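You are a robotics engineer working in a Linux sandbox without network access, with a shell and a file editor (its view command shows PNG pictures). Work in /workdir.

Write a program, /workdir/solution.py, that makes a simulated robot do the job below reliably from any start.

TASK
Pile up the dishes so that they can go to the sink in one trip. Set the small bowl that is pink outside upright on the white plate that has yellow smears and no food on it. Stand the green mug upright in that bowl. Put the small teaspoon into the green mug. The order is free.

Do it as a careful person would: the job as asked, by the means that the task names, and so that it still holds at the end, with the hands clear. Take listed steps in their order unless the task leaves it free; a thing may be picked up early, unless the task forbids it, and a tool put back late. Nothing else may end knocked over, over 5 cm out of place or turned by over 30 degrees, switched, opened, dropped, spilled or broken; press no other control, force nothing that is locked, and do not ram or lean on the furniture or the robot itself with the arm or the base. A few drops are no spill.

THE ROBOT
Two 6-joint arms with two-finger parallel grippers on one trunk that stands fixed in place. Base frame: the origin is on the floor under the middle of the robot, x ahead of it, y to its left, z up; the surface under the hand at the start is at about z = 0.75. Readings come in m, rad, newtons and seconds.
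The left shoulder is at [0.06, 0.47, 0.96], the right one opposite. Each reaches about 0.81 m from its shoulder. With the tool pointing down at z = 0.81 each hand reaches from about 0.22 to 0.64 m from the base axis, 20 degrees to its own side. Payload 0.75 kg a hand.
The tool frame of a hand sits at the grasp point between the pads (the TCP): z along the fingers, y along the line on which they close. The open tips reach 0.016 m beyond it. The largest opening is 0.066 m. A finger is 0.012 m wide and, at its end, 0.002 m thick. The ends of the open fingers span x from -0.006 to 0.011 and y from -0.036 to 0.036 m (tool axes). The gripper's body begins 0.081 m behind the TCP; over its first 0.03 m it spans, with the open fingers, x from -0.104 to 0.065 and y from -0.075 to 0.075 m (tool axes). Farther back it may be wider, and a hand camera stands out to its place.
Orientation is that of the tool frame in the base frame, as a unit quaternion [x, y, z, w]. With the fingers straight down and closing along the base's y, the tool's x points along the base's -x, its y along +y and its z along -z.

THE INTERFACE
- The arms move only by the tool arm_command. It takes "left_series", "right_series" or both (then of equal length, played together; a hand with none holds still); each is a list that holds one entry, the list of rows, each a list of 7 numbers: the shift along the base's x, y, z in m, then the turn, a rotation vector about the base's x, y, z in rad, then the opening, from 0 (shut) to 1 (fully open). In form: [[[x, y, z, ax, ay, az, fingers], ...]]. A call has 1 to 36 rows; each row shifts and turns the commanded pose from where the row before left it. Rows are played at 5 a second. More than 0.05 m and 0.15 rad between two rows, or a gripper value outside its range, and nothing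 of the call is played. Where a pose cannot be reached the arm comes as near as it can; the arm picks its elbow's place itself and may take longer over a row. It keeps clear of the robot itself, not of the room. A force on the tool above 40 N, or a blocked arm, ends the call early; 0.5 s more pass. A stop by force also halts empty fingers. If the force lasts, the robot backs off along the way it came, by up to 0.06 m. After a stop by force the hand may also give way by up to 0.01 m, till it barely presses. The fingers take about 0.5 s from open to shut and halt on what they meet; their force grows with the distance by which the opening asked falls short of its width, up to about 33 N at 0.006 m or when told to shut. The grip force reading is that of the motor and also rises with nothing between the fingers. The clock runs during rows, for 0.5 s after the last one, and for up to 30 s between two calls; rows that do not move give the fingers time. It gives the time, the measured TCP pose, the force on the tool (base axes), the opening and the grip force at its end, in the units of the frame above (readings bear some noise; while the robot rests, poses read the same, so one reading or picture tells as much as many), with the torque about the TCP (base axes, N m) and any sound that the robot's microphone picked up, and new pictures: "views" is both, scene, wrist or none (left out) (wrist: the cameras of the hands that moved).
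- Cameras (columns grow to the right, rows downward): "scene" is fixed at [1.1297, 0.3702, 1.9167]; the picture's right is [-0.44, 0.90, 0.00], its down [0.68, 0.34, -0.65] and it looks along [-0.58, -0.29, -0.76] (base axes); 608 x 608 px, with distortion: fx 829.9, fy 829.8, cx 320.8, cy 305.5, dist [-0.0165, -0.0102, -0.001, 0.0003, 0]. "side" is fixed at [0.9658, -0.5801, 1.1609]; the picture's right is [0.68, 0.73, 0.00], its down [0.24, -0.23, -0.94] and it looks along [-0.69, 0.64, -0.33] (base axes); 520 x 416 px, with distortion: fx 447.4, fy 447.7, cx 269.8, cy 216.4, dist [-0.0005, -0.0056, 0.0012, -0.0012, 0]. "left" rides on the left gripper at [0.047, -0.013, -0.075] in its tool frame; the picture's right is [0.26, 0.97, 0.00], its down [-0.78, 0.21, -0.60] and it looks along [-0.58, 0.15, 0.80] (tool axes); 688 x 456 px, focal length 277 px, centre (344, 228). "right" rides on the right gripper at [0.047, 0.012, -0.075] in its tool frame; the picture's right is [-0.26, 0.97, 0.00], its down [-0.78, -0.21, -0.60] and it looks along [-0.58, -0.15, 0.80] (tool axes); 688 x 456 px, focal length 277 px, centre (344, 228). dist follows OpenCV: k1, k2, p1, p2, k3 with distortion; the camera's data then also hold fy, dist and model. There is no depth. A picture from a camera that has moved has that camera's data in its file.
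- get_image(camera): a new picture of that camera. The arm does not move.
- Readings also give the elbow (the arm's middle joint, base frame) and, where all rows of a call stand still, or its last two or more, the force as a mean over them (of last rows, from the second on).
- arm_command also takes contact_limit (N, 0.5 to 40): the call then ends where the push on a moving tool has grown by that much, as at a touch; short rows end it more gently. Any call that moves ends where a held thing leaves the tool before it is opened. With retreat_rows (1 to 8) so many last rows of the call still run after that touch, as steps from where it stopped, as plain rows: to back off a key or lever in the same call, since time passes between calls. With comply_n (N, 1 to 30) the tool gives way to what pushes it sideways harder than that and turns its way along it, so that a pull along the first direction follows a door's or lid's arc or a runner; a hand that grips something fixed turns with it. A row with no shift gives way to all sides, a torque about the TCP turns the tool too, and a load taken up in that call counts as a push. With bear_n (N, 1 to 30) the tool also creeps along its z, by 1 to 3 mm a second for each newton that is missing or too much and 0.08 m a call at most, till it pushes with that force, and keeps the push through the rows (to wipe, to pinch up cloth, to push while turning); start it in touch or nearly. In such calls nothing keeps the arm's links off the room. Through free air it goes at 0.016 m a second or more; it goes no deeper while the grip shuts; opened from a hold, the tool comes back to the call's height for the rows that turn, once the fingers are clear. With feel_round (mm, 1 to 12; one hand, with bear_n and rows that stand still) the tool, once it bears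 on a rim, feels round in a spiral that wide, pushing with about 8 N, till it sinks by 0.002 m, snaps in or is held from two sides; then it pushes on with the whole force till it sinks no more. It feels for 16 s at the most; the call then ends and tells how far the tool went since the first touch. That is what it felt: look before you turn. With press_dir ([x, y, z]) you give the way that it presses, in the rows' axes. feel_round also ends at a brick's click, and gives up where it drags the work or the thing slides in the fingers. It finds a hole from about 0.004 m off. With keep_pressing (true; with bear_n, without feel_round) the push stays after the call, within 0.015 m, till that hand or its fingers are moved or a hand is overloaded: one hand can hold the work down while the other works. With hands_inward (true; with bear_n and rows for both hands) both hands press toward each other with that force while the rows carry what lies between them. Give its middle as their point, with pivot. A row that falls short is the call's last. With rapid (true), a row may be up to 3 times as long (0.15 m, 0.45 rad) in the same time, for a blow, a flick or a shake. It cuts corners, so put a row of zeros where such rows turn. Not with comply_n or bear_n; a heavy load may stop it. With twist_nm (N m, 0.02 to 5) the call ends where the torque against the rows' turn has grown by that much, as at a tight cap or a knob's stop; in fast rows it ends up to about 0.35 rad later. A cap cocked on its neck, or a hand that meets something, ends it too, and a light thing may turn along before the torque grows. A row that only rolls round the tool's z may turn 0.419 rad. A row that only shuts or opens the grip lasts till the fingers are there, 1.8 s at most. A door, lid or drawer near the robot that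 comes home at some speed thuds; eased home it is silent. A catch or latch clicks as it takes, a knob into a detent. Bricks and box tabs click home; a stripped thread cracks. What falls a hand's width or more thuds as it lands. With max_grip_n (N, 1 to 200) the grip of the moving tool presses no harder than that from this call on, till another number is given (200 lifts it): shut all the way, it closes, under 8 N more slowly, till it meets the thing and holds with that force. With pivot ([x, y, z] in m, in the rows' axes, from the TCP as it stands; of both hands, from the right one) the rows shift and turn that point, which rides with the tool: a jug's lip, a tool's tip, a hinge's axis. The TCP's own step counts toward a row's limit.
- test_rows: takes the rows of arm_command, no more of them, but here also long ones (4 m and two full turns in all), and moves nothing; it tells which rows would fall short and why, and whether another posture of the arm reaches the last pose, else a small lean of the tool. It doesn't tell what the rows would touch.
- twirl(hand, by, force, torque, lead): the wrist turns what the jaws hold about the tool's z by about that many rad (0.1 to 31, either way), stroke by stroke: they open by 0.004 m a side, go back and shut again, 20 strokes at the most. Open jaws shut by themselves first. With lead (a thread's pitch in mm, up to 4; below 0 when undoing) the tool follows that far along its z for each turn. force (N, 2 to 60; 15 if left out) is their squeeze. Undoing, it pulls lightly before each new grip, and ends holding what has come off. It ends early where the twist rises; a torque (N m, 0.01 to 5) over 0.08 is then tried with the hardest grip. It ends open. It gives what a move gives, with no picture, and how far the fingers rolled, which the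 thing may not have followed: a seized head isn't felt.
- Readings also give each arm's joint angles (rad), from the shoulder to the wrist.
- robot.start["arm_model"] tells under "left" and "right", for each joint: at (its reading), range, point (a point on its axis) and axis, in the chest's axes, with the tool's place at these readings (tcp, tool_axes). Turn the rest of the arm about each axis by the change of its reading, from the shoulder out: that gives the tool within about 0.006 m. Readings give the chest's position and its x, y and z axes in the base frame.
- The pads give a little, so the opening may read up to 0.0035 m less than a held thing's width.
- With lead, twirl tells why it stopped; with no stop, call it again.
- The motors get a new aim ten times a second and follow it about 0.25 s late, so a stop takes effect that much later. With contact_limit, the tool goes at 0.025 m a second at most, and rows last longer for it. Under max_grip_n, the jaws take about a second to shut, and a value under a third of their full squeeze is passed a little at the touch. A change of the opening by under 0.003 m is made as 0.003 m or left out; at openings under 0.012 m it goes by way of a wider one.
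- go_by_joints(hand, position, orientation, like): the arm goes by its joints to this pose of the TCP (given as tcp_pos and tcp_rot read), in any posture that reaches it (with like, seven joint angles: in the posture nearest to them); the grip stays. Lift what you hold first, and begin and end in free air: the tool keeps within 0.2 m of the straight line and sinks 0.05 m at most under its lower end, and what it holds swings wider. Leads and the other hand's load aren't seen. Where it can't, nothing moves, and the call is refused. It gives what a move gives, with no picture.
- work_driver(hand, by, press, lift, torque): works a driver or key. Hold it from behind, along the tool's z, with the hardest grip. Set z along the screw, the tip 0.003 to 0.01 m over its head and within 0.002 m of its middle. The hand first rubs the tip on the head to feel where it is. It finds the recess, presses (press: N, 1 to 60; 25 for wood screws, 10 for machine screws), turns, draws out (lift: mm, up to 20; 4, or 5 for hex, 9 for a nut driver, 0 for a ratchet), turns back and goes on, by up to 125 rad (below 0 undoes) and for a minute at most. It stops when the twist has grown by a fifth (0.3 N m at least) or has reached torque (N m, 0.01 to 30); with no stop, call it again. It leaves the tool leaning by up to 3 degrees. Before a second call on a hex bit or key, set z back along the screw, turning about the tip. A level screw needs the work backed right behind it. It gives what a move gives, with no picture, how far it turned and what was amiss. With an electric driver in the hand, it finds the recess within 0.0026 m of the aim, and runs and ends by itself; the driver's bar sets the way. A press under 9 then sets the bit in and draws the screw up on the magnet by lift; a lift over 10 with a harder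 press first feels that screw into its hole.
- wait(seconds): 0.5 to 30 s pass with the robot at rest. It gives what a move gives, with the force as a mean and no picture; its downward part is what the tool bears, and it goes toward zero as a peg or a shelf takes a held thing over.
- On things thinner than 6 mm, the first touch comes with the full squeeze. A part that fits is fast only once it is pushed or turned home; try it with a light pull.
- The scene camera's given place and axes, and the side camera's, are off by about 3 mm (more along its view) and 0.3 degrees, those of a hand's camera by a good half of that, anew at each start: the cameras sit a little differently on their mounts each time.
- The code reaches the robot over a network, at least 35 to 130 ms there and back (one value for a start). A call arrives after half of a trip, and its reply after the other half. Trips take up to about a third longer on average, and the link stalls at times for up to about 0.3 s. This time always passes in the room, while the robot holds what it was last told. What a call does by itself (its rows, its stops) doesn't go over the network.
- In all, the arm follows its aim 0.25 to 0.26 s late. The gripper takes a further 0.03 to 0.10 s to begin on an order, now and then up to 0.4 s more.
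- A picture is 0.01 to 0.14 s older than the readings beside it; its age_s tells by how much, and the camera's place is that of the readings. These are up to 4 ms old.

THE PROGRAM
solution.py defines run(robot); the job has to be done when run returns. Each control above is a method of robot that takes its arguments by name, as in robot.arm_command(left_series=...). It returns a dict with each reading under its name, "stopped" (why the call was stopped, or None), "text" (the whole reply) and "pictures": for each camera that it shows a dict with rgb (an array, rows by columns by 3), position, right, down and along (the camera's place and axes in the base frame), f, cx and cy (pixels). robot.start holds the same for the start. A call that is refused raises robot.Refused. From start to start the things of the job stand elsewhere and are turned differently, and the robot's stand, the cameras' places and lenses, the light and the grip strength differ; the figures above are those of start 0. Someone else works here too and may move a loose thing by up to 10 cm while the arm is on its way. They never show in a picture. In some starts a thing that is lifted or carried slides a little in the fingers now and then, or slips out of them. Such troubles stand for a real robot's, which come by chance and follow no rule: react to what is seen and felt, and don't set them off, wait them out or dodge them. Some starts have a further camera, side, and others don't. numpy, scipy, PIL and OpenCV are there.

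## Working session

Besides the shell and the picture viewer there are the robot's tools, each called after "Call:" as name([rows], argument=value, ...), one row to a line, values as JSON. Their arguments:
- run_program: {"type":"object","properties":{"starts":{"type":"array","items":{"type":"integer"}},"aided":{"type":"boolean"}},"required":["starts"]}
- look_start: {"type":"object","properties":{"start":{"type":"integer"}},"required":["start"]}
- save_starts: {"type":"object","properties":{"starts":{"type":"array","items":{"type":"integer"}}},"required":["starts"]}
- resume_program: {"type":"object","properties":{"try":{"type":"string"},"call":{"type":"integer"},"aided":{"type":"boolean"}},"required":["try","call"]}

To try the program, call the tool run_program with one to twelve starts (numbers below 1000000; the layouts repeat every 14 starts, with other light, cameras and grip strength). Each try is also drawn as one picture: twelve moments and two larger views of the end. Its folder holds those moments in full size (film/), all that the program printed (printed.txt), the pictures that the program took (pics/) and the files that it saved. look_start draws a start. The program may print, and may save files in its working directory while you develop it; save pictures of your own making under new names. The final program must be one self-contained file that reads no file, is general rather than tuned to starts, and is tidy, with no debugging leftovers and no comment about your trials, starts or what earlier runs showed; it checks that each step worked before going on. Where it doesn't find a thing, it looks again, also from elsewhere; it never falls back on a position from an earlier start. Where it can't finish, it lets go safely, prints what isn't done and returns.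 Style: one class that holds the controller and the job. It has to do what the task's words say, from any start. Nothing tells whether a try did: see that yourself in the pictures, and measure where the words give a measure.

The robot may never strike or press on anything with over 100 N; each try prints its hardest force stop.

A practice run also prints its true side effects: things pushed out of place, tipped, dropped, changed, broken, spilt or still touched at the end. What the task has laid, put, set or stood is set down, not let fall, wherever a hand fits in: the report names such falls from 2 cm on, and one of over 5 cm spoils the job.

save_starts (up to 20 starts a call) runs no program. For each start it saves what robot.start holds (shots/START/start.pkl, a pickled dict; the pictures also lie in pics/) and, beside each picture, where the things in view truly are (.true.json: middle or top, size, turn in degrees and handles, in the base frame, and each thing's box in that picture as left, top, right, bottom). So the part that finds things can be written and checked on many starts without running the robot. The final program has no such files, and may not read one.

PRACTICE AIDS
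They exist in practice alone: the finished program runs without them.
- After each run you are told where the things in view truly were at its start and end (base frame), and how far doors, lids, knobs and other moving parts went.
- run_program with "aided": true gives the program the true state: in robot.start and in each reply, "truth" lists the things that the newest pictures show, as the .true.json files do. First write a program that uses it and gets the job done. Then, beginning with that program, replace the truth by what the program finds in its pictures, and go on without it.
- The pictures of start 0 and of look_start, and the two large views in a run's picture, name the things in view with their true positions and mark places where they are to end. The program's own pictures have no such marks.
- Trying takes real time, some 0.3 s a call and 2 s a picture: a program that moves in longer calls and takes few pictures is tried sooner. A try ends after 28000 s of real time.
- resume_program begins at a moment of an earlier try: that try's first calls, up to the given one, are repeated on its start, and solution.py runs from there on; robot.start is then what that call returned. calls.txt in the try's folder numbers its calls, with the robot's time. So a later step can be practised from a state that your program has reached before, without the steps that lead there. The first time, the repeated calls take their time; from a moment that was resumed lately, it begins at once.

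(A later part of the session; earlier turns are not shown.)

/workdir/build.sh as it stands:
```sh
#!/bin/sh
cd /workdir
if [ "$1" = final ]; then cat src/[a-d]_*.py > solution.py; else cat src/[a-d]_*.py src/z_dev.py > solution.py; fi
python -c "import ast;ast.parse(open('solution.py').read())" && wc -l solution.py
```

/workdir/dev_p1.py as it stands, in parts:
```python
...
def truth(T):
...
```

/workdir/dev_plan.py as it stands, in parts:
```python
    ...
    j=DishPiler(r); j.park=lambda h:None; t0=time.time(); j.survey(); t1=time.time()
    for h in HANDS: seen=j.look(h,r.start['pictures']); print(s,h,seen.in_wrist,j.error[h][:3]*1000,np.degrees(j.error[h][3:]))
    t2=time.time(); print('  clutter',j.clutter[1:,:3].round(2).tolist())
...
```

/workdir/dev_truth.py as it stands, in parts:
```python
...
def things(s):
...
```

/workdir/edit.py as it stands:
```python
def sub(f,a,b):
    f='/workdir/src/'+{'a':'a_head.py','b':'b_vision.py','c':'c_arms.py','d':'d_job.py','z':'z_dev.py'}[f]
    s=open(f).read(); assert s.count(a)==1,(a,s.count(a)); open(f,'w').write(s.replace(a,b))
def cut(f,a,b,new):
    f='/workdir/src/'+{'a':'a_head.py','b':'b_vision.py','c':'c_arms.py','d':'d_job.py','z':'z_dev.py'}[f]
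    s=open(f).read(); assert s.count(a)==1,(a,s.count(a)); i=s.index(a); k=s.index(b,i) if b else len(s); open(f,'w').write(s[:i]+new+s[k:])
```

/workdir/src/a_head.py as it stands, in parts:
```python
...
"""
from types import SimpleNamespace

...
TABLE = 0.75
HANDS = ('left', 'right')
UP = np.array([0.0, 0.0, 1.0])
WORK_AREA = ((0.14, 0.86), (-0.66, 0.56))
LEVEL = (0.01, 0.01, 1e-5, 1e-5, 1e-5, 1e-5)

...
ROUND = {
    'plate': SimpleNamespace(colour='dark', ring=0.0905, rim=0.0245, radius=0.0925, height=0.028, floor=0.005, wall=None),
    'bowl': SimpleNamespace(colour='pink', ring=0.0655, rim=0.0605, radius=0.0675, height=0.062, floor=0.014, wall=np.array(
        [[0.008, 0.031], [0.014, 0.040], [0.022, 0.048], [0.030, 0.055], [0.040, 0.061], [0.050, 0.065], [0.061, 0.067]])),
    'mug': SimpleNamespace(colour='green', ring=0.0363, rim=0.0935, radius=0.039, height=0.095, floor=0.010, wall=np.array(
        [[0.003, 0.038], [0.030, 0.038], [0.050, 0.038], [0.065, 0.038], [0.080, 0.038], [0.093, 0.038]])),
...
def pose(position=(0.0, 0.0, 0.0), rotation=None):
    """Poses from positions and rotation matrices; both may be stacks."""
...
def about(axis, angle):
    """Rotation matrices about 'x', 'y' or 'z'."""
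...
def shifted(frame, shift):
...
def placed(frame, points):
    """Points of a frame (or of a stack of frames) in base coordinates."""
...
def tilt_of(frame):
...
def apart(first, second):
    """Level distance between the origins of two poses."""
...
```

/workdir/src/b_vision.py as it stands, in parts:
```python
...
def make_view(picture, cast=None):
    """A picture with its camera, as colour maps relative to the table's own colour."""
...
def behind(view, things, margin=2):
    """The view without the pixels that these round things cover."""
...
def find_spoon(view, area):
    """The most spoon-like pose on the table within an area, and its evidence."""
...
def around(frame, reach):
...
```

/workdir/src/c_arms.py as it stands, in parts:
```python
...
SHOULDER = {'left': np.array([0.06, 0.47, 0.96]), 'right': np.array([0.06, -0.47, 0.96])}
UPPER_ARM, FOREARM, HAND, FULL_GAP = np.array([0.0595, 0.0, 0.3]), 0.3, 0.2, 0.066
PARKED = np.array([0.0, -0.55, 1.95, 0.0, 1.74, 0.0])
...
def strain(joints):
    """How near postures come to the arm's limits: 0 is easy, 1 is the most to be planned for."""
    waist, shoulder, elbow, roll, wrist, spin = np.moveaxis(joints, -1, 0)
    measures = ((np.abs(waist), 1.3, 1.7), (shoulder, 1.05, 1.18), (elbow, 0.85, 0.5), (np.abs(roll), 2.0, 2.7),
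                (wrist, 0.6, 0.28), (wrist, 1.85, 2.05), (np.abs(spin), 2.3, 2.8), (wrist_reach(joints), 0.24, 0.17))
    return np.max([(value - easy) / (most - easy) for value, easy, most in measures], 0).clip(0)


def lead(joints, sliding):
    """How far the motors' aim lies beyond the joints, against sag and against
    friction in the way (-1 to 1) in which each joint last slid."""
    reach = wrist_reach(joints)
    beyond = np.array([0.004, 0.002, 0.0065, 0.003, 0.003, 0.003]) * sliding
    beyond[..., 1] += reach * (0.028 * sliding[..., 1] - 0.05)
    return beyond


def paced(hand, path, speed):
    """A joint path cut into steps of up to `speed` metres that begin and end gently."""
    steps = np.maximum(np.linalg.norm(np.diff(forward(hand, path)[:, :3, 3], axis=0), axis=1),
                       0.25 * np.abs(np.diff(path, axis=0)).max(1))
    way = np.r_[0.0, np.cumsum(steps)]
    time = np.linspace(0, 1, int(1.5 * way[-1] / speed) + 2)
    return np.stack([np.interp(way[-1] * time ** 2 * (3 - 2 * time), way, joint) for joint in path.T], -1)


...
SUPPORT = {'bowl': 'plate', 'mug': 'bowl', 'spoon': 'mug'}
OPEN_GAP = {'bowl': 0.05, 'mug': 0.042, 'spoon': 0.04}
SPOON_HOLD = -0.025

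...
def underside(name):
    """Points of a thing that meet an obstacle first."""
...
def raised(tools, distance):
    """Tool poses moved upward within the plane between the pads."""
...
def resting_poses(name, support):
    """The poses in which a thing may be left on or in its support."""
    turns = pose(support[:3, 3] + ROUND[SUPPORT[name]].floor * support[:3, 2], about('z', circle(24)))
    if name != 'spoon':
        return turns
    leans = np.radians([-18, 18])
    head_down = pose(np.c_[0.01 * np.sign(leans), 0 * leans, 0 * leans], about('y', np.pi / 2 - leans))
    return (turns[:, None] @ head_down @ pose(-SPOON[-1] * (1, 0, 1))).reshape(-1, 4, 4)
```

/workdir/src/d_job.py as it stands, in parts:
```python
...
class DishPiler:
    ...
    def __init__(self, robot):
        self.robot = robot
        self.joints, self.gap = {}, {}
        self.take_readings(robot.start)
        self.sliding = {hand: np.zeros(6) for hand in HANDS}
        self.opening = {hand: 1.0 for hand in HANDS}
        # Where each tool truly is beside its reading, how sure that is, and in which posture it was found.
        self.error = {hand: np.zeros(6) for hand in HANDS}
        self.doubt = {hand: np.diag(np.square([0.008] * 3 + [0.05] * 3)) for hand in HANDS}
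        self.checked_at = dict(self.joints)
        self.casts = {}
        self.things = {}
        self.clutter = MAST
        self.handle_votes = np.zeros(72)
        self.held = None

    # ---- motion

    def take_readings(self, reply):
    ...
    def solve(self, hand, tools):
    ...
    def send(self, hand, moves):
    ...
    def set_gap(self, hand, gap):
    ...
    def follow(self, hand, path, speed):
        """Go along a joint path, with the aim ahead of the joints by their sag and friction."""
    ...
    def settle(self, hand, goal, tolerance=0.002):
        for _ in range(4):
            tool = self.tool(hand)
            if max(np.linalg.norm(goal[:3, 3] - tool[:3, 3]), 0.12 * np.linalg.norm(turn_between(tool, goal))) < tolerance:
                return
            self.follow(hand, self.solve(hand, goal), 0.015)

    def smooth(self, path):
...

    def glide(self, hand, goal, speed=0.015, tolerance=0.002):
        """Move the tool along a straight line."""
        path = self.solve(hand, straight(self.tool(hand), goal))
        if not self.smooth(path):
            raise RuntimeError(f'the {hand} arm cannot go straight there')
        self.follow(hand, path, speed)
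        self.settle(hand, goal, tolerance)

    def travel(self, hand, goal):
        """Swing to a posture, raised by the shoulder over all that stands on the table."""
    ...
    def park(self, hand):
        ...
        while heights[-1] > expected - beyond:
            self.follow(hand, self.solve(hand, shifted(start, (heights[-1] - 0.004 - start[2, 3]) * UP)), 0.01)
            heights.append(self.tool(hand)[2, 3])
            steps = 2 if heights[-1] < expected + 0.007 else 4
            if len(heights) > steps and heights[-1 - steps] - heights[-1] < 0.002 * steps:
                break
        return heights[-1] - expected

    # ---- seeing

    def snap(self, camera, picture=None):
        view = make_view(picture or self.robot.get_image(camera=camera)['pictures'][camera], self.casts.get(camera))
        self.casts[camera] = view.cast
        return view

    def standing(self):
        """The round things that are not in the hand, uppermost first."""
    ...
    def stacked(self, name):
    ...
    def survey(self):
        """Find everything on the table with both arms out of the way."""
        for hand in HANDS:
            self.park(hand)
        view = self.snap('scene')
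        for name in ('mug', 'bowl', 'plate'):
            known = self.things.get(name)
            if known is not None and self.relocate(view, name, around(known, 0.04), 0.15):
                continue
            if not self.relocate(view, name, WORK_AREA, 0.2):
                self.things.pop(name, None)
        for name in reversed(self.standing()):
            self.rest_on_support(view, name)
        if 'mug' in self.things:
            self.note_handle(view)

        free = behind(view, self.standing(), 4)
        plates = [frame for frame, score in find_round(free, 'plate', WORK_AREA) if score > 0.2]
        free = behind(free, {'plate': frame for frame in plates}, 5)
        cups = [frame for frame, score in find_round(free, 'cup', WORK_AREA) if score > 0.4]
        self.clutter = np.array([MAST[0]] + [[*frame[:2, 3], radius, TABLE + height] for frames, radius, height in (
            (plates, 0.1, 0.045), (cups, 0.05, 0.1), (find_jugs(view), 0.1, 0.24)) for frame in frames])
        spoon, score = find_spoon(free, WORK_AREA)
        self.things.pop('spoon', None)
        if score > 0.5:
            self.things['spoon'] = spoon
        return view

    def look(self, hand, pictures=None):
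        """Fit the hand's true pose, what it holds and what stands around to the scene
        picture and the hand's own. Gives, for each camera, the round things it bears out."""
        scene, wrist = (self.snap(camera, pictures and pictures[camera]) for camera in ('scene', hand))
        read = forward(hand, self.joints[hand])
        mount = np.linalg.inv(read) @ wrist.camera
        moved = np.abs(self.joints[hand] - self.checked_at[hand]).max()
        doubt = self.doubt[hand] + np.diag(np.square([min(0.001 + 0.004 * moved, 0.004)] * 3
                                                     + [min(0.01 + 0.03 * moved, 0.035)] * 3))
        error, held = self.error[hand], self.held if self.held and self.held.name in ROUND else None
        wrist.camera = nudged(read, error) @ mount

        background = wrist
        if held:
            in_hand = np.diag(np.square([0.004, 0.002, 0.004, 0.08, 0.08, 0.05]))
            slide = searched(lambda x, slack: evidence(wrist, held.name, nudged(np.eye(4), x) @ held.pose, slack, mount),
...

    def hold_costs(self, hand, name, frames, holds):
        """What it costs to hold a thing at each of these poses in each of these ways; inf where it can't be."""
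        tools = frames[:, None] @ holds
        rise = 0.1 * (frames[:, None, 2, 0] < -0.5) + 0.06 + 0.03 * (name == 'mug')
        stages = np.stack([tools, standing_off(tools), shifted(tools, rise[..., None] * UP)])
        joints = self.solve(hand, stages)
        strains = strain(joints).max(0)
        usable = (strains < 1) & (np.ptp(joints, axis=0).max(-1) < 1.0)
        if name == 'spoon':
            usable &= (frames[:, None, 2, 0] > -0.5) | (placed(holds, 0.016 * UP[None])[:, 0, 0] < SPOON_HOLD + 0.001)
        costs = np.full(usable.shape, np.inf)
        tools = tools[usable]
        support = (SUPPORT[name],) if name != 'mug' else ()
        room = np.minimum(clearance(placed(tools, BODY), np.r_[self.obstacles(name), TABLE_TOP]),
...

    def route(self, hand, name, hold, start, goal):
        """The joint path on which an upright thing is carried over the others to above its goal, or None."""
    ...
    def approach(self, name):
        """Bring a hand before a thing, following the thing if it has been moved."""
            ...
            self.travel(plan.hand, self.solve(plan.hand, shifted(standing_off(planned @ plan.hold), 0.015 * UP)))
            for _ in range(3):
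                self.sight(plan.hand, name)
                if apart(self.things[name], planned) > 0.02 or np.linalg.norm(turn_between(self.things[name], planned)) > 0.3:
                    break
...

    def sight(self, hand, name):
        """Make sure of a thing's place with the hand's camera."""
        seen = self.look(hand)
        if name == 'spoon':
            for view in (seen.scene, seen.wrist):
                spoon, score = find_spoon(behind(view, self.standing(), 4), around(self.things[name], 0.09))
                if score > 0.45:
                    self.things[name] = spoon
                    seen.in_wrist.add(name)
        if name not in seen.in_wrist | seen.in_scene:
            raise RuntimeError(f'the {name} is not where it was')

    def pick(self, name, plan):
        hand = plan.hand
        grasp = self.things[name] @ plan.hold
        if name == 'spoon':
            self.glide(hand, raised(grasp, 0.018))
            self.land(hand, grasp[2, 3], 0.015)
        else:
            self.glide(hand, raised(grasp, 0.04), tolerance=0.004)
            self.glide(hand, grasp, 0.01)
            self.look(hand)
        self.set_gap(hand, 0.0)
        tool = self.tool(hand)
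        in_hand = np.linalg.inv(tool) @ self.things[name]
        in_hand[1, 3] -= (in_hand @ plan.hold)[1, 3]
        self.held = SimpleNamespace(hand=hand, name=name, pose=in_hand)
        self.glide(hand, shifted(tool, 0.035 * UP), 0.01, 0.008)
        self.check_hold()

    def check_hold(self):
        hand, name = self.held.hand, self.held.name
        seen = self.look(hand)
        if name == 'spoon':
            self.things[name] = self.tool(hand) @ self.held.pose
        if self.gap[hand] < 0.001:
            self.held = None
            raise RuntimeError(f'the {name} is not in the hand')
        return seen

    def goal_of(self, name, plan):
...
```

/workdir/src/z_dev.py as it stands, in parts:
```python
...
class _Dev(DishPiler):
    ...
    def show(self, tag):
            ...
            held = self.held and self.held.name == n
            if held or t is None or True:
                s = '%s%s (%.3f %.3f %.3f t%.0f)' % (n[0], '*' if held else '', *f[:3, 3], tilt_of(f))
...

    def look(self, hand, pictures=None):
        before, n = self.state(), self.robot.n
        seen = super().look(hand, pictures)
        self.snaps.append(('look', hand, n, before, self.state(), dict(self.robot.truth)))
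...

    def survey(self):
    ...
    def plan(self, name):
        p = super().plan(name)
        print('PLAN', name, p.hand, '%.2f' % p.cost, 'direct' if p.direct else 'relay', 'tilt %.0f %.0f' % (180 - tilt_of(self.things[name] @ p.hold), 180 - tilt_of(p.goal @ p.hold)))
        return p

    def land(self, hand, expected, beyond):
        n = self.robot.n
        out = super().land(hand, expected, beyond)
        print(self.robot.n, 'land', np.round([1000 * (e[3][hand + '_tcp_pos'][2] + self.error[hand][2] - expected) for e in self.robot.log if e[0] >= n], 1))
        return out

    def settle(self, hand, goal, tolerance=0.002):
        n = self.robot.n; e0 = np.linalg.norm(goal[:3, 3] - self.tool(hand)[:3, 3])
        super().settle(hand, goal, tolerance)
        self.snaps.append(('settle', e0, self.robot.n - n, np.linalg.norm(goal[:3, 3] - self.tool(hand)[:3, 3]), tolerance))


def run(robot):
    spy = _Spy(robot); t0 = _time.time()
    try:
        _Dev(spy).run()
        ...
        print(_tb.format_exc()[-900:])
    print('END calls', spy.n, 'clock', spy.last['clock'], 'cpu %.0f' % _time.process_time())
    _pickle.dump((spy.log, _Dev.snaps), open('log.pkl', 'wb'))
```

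```bash
cd /workdir; python - <<'E'
from edit import *
sub('a',"floor=0.014","floor=0.018")
sub('c',"0.002, 0.0065, 0.003","0.002, 0.005, 0.003")
sub('c',"int(1.5 * way[-1] / speed) + 2","int(1.5 * way[-1] / speed) + 3")
sub('c',"(elbow, 0.85, 0.5)","(elbow, 0.95, 0.55)")
sub('c',"SPOON_HOLD = -0.025","SPOON_HOLD = -0.028")
sub('c','''    if name != 'spoon':
        return turns
''','''    if name != 'spoon':
        # The mug's handle reaches over the bowl's rim, so the mug stands a little off the middle.
        return turns @ pose((-0.008 * (name == 'mug'), 0.0, 0.0))
''')
sub('d','''            self.follow(hand, self.solve(hand, goal), 0.015)
''','''            errors = self.solve(hand, goal) - self.joints[hand]
            self.follow(hand, self.joints[hand] + errors * (np.abs(errors) > 0.002), 0.015)
''')
sub('d','''        for _ in range(4):
            tool = self.tool(hand)
            if max(''','''        for _ in range(3):
            tool = self.tool(hand)
            if max(''')
sub('d',"def settle(self, hand, goal, tolerance=0.002)","def settle(self, hand, goal, tolerance=0.003)")
sub('d',"speed=0.015, tolerance=0.002","speed=0.015, tolerance=0.003")
cut('d','    def land(','    # ---- seeing','''    def land(self, hand, expected, beyond):
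        """Lower the tool in short steps till it is borne, or is `beyond` the height at which it should be."""
        heights = [self.tool(hand)[2, 3]]
        while heights[-1] > expected - beyond:
            self.follow(hand, self.solve(hand, shifted(self.tool(hand), -0.004 * UP)), 0.01)
            heights.append(self.tool(hand)[2, 3])
            steps = 2 if heights[-1] < expected + 0.007 else 4
            if len(heights) > steps and heights[-1 - steps] - heights[-1] < 0.0015 * steps:
                break
        return heights[-1] - expected

''')
sub('d',"def snap(self, camera, picture=None):\n        view = make_view(picture or self.robot","def snap(self, camera):\n        view = make_view(self.robot")
sub('d',"def look(self, hand, pictures=None):","def look(self, hand):")
sub('d',"scene, wrist = (self.snap(camera, pictures and pictures[camera]) for camera in ('scene', hand))","scene, wrist = self.snap('scene'), self.snap(hand)")
sub('d',"min(0.001 + 0.004 * moved, 0.004)","min(0.001 + 0.006 * moved, 0.006)")
sub('d',"[0.008] * 3 + [0.05] * 3","[0.008] * 3 + [0.04] * 3")
sub('d',"spoon, score = find_spoon(free, WORK_AREA)","spoon, score = find_spoon(free, SPOON_AREA)")
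sub('a',"LEVEL = (","SPOON_AREA = ((0.22, 0.8), (-0.55, 0.5))\nLEVEL = (")
sub('d',"        self.held = None\n\n    # ---- motion","        self.held = None\n        self.spoon_in = False\n\n    # ---- motion")
cut('d','    def sight(','\n\ndef run(robot)','''    def sight(self, hand, name):
        """Make sure of a thing's place, as the hand's own camera sees it."""
        seen = self.look(hand)
        if name == 'spoon':
            spoon, score = find_spoon(behind(seen.wrist, self.standing(), 4), around(self.things[name], 0.1))
            if score > 0.4:
                self.things[name] = spoon
                return
        if name not in seen.in_wrist | seen.in_scene:
            raise RuntimeError(f'the {name} is not where it was')

    def pick(self, name, plan):
        hand, planned = plan.hand, self.things[name]
        grasp = planned @ plan.hold
        if name == 'spoon':
            self.glide(hand, raised(grasp, 0.02))
            self.error[hand][2] -= self.land(hand, grasp[2, 3], 0.02) + 0.001
        else:
            self.glide(hand, raised(grasp, 0.04), tolerance=0.005)
            self.glide(hand, grasp, 0.01)
        self.sight(hand, name)
        if apart(self.things[name] @ plan.hold, grasp) > 0.02:
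            raise RuntimeError(f'the {name} has moved')
        self.set_gap(hand, 0.0)
        if self.gap[hand] < HOLDING_GAP:
            raise RuntimeError(f'the fingers missed the {name}')
        tool = self.tool(hand)
        in_hand = np.linalg.inv(tool) @ self.things[name]
        in_hand[1, 3] -= (in_hand @ plan.hold)[1, 3]
        self.held = SimpleNamespace(hand=hand, name=name, pose=in_hand, origin=self.things[name])
        self.glide(hand, shifted(tool, 0.035 * UP), 0.01, 0.01)
        self.check_hold()

    def check_hold(self):
        """Look at the held thing, which may have slid in the fingers."""
        hand, name = self.held.hand, self.held.name
        if self.gap[hand] < HOLDING_GAP:
            raise RuntimeError(f'the {name} has slipped out of the fingers')
        seen = self.look(hand)
        self.things[name] = self.tool(hand) @ self.held.pose
        return seen

    def carry(self, goals, height):
        """Bring the held thing to a height above the best of these poses, and give that pose's index."""
        hand, name, hold = self.held.hand, self.held.name, np.linalg.inv(self.held.pose)
        costs, joints = self.hold_costs(hand, name, goals, hold[None], 1.15)
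        costs = costs[:, 0] + 0.3 * np.square(joints[:, 0] - self.joints[hand])[:, 3:].sum(1)
        for best in [index for index in np.argsort(costs) if costs[index] < np.inf]:
            above = shifted(goals[best], height * UP)
            if name == 'spoon':
                self.travel(hand, self.solve(hand, above @ hold))
            elif (path := self.route(hand, name, hold, self.things[name], above)) is not None:
                self.follow(hand, path, 0.02)
            else:
                continue
            self.settle(hand, above @ hold)
            return best
        raise RuntimeError(f'the {name} cannot be carried to its place')

    def deliver(self, spot=None):
        """Carry the held thing to its support, or else to a spot on the table, and set it down."""
        hand, name = self.held.hand, self.held.name
        support = SUPPORT[name] if spot is None else None

        def goals():
            return resting_poses(name, self.things[support]) if support else spot[None]

        hover = ROUND[support].height - ROUND[support].floor + 0.025 if support else 0.035
        best = self.carry(goals(), hover + 0.04 * (support == 'mug'))
        for _ in range(4):
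            seen = self.check_hold()
            if support and support not in seen.in_scene | seen.in_wrist:
                raise RuntimeError(f'the {support} is not where it was')
            goal = goals()[best]
            if apart(self.things[name], goal) > 0.02:
                best = self.carry(goals(), hover)
            elif apart(self.things[name], goal) > 0.006 or self.things[name][2, 3] > goal[2, 3] + hover + 0.02:
                self.glide(hand, shifted(goal, hover * UP) @ np.linalg.inv(self.held.pose))
            else:
                break
        else:
            raise RuntimeError(f'the {name} does not come to rest above its place')
        self.glide(hand, shifted(goal, 0.022 * UP) @ np.linalg.inv(self.held.pose), 0.012)
        self.check_hold()
        if apart(goals()[best], goal) > 0.015:
            raise RuntimeError(f'the {support} has moved')
        goal = goals()[best] @ np.linalg.inv(self.held.pose)
        self.glide(hand, shifted(goal, 0.01 * UP), 0.008)
        self.land(hand, goal[2, 3], 0.0)
        self.let_go(hand)
        self.spoon_in = support == 'mug'

    def let_go(self, hand):
        if self.held:
            self.things[self.held.name] = self.tool(hand) @ self.held.pose
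        self.held = None
        self.set_gap(hand, max(0.03, self.opening[hand] * FULL_GAP))
        self.glide(hand, raised(self.tool(hand), 0.05), 0.012, 0.02)

    def back_off(self):
        """After a trouble: put down what is still held, and draw the hand away."""
        for hand in HANDS:
            if np.abs(self.joints[hand] - PARKED).max() < 0.1:
                continue
            with suppress(RuntimeError, self.robot.Refused):
                self.send(hand, np.zeros((2, 6)))
                if self.held and self.gap[hand] > HOLDING_GAP:
                    self.glide(hand, shifted(self.tool(hand), 0.03 * UP), tolerance=0.02)
                    self.check_hold()
                    self.deliver(self.held.origin)
                    continue
            with suppress(RuntimeError, self.robot.Refused):
                if self.held and self.gap[hand] > HOLDING_GAP:
                    tool = self.tool(hand)
                    lowest = placed(tool @ self.held.pose, underside(self.held.name))[:, 2].min()
                    self.land(hand, tool[2, 3] - lowest + TABLE, 0.0)
            with suppress(RuntimeError, self.robot.Refused):
                self.let_go(hand)

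    # ---- the steps

    def vantage(self, target, distance):
        """Bring a hand's camera to where it looks down on a point, and give that hand."""
        options = []
        for hand in HANDS:
            outward_way = np.arctan2(*(target - SHOULDER[hand])[1::-1])
            tools = (pose(target, about('z', outward_way) @ about('y', np.pi - np.radians(np.arange(-10, 41, 5))))
                     @ pose((0.0, 0.0, -distance)))
            joints = self.solve(hand, tools)
            costs = strain(joints) + 0.5 * (1 + tools[:, 2, 2])
            options.append((costs.min(), hand, joints[costs.argmin()]))
        _, hand, joints = min(options, key=lambda option: option[0])
        self.opening[hand] = 1.0
        self.travel(hand, joints)
        return hand

    def sits(self, name):
        """Whether the bowl or the mug stands upright amid its support."""
        return (self.stacked(name) and apart(self.things[name], self.things[SUPPORT[name]]) < 0.022
                and tilt_of(self.things[name]) < 12)

    def next_thing(self):
        for name in ('plate', 'bowl', 'mug'):
            if name not in self.things:
                raise RuntimeError(f'the {name} was not found')
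        for name in ('bowl', 'mug'):
            if not self.sits(name):
                return name
        if self.spoon_in:
            self.look(self.vantage(self.things['mug'][:3, 3] + 0.09 * UP, 0.13))
            return None
        if 'spoon' not in self.things:
            raise RuntimeError('the spoon was not found')
        return 'spoon'

    def run(self):
        for _ in range(10):
            try:
                self.survey()
                name = self.next_thing()
                if name is None:
                    break
                plan = self.approach(name)
                self.pick(name, plan)
                self.deliver(None if plan.direct else plan.goal)
            except (RuntimeError, self.robot.Refused) as trouble:
                print('Trouble:', trouble)
                self.back_off()
        for hand in HANDS:
            self.park(hand)
''')
sub('d',"def hold_costs(self, hand, name, frames, holds):","def hold_costs(self, hand, name, frames, holds, most=1.0):")
sub('d',"usable = (strains < 1) &","usable = (strains < most) &")
sub('d',"""        if name == 'spoon':
            usable &= (frames[:, None, 2, 0] > -0.5) | (placed(holds, 0.016 * UP[None])[:, 0, 0] < SPOON_HOLD + 0.001)
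""","""        if name == 'spoon':
            usable &= (frames[:, None, 2, 0] > -0.5) | (placed(holds, 0.016 * UP[None])[:, 0, 0] < -0.008)
""")
sub('c',"OPEN_GAP = {","HOLDING_GAP = 0.001\nOPEN_GAP = {")
sub('a',"from types import SimpleNamespace","from contextlib import suppress\nfrom types import SimpleNamespace")
sub('z',"def look(self, hand, pictures=None):","def look(self, hand):")
sub('z',"seen = super().look(hand, pictures)","seen = super().look(hand)\n        if self.held: self.things[self.held.name] = self.tool(hand) @ self.held.pose")
sub('z',"def settle(self, hand, goal, tolerance=0.002)","def settle(self, hand, goal, tolerance=0.003)")
sub('z',"""            if held or t is None or True:""","""            if held or tag == 'SURVEY' or n == getattr(self, 'now', None):""")
sub('z',"        p = super().plan(name)\n","        p = super().plan(name); self.now = name\n")
sub('z',"    print('END calls'","    print('\\n' * 2500, 'TRUTH', {k: (v['centre'], v['tilt']) for k, v in spy.truth.items()})\n    print('END calls'")
E
sed -i "s/print('\\\\n' \* 2500, 'TRUTH'/print(' ' * 1500, 'TRUTH'/" src/z_dev.py; grep -n TRUTH src/z_dev.py; sed -i "s/j.look(h,r.start\['pictures'\])/j.look(h)/" dev_plan.py; ./build.sh;  python dev_plan.py 0 8 | grep -v "{"
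```

```text
91:    print(' ' * 1500, 'TRUTH', {k: (v['centre'], v['tilt']) for k, v in spy.truth.items()})
1298 solution.py
[[-1.     0.     0.002  0.25 ]
 [ 0.     1.     0.    -0.47 ]
 [-0.002  0.    -1.     1.098]
 [ 0.     0.     0.     1.   ]]
  clutter [[0.68, -0.35, 0.1], [0.3, -0.6, 0.1], [0.53, 0.4, 0.05], [0.67, 0.36, 0.05], [0.67, -0.34, 0.05], [0.47, -0.48, 0.1]]
   bowl left 0.03 direct tilt 18 18 [-0.8  0.4  2.   0.5  0.6  0.1] [-1.3  0.6  1.6  0.3  0.8  0.6]
   mug left 1.41 direct tilt 20 20 [-0.8  0.9  0.9  0.2  1.  -0.6] [-1.1  0.6  1.4  0.3  0.9 -0.7]
   spoon right 6.05 RELAY [0.52 0.02] tilt 29 29 [ 0.5  1.2  0.7  0.1  0.8 -0.5] [ 0.7  1.1  0.9  0.3  0.8 -1. ]
   spoon left 0.58 direct tilt 27 45 [-0.6  1.   0.9 -0.5  1.   1.2] [-1.3  0.6  1.5  1.   0.6  1.7]
  times 1.8 1.0 4.7
  clutter [[0.68, -0.5, 0.1], [0.53, 0.25, 0.05], [0.44, -0.64, 0.1]]
   bowl right 0.09 direct tilt 18 18 [1.1 0.9 1.  0.3 1.  0.8] [0.4 0.2 2.3 0.6 0.6 0. ]
   mug right 4.59 direct tilt 50 50 [ 0.6  1.   0.9 -0.7  0.6 -2.2] [ 1.1  0.2  2.3 -1.2  0.9 -0.8]
   spoon right 4.37 RELAY [ 0.32 -0.02] tilt 22 22 [ 0.3  0.8  1.3 -0.3  0.8  0.4] [ 1.2  1.   1.1 -0.3  1.3  1.6]
   spoon right 0.40 direct tilt 18 54 [ 0.9  1.   1.1  0.3  1.3 -2.1] [ 1.1  0.5  1.8 -0.9  1.4 -0.8]
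  times 1.7 0.9 3.8
```

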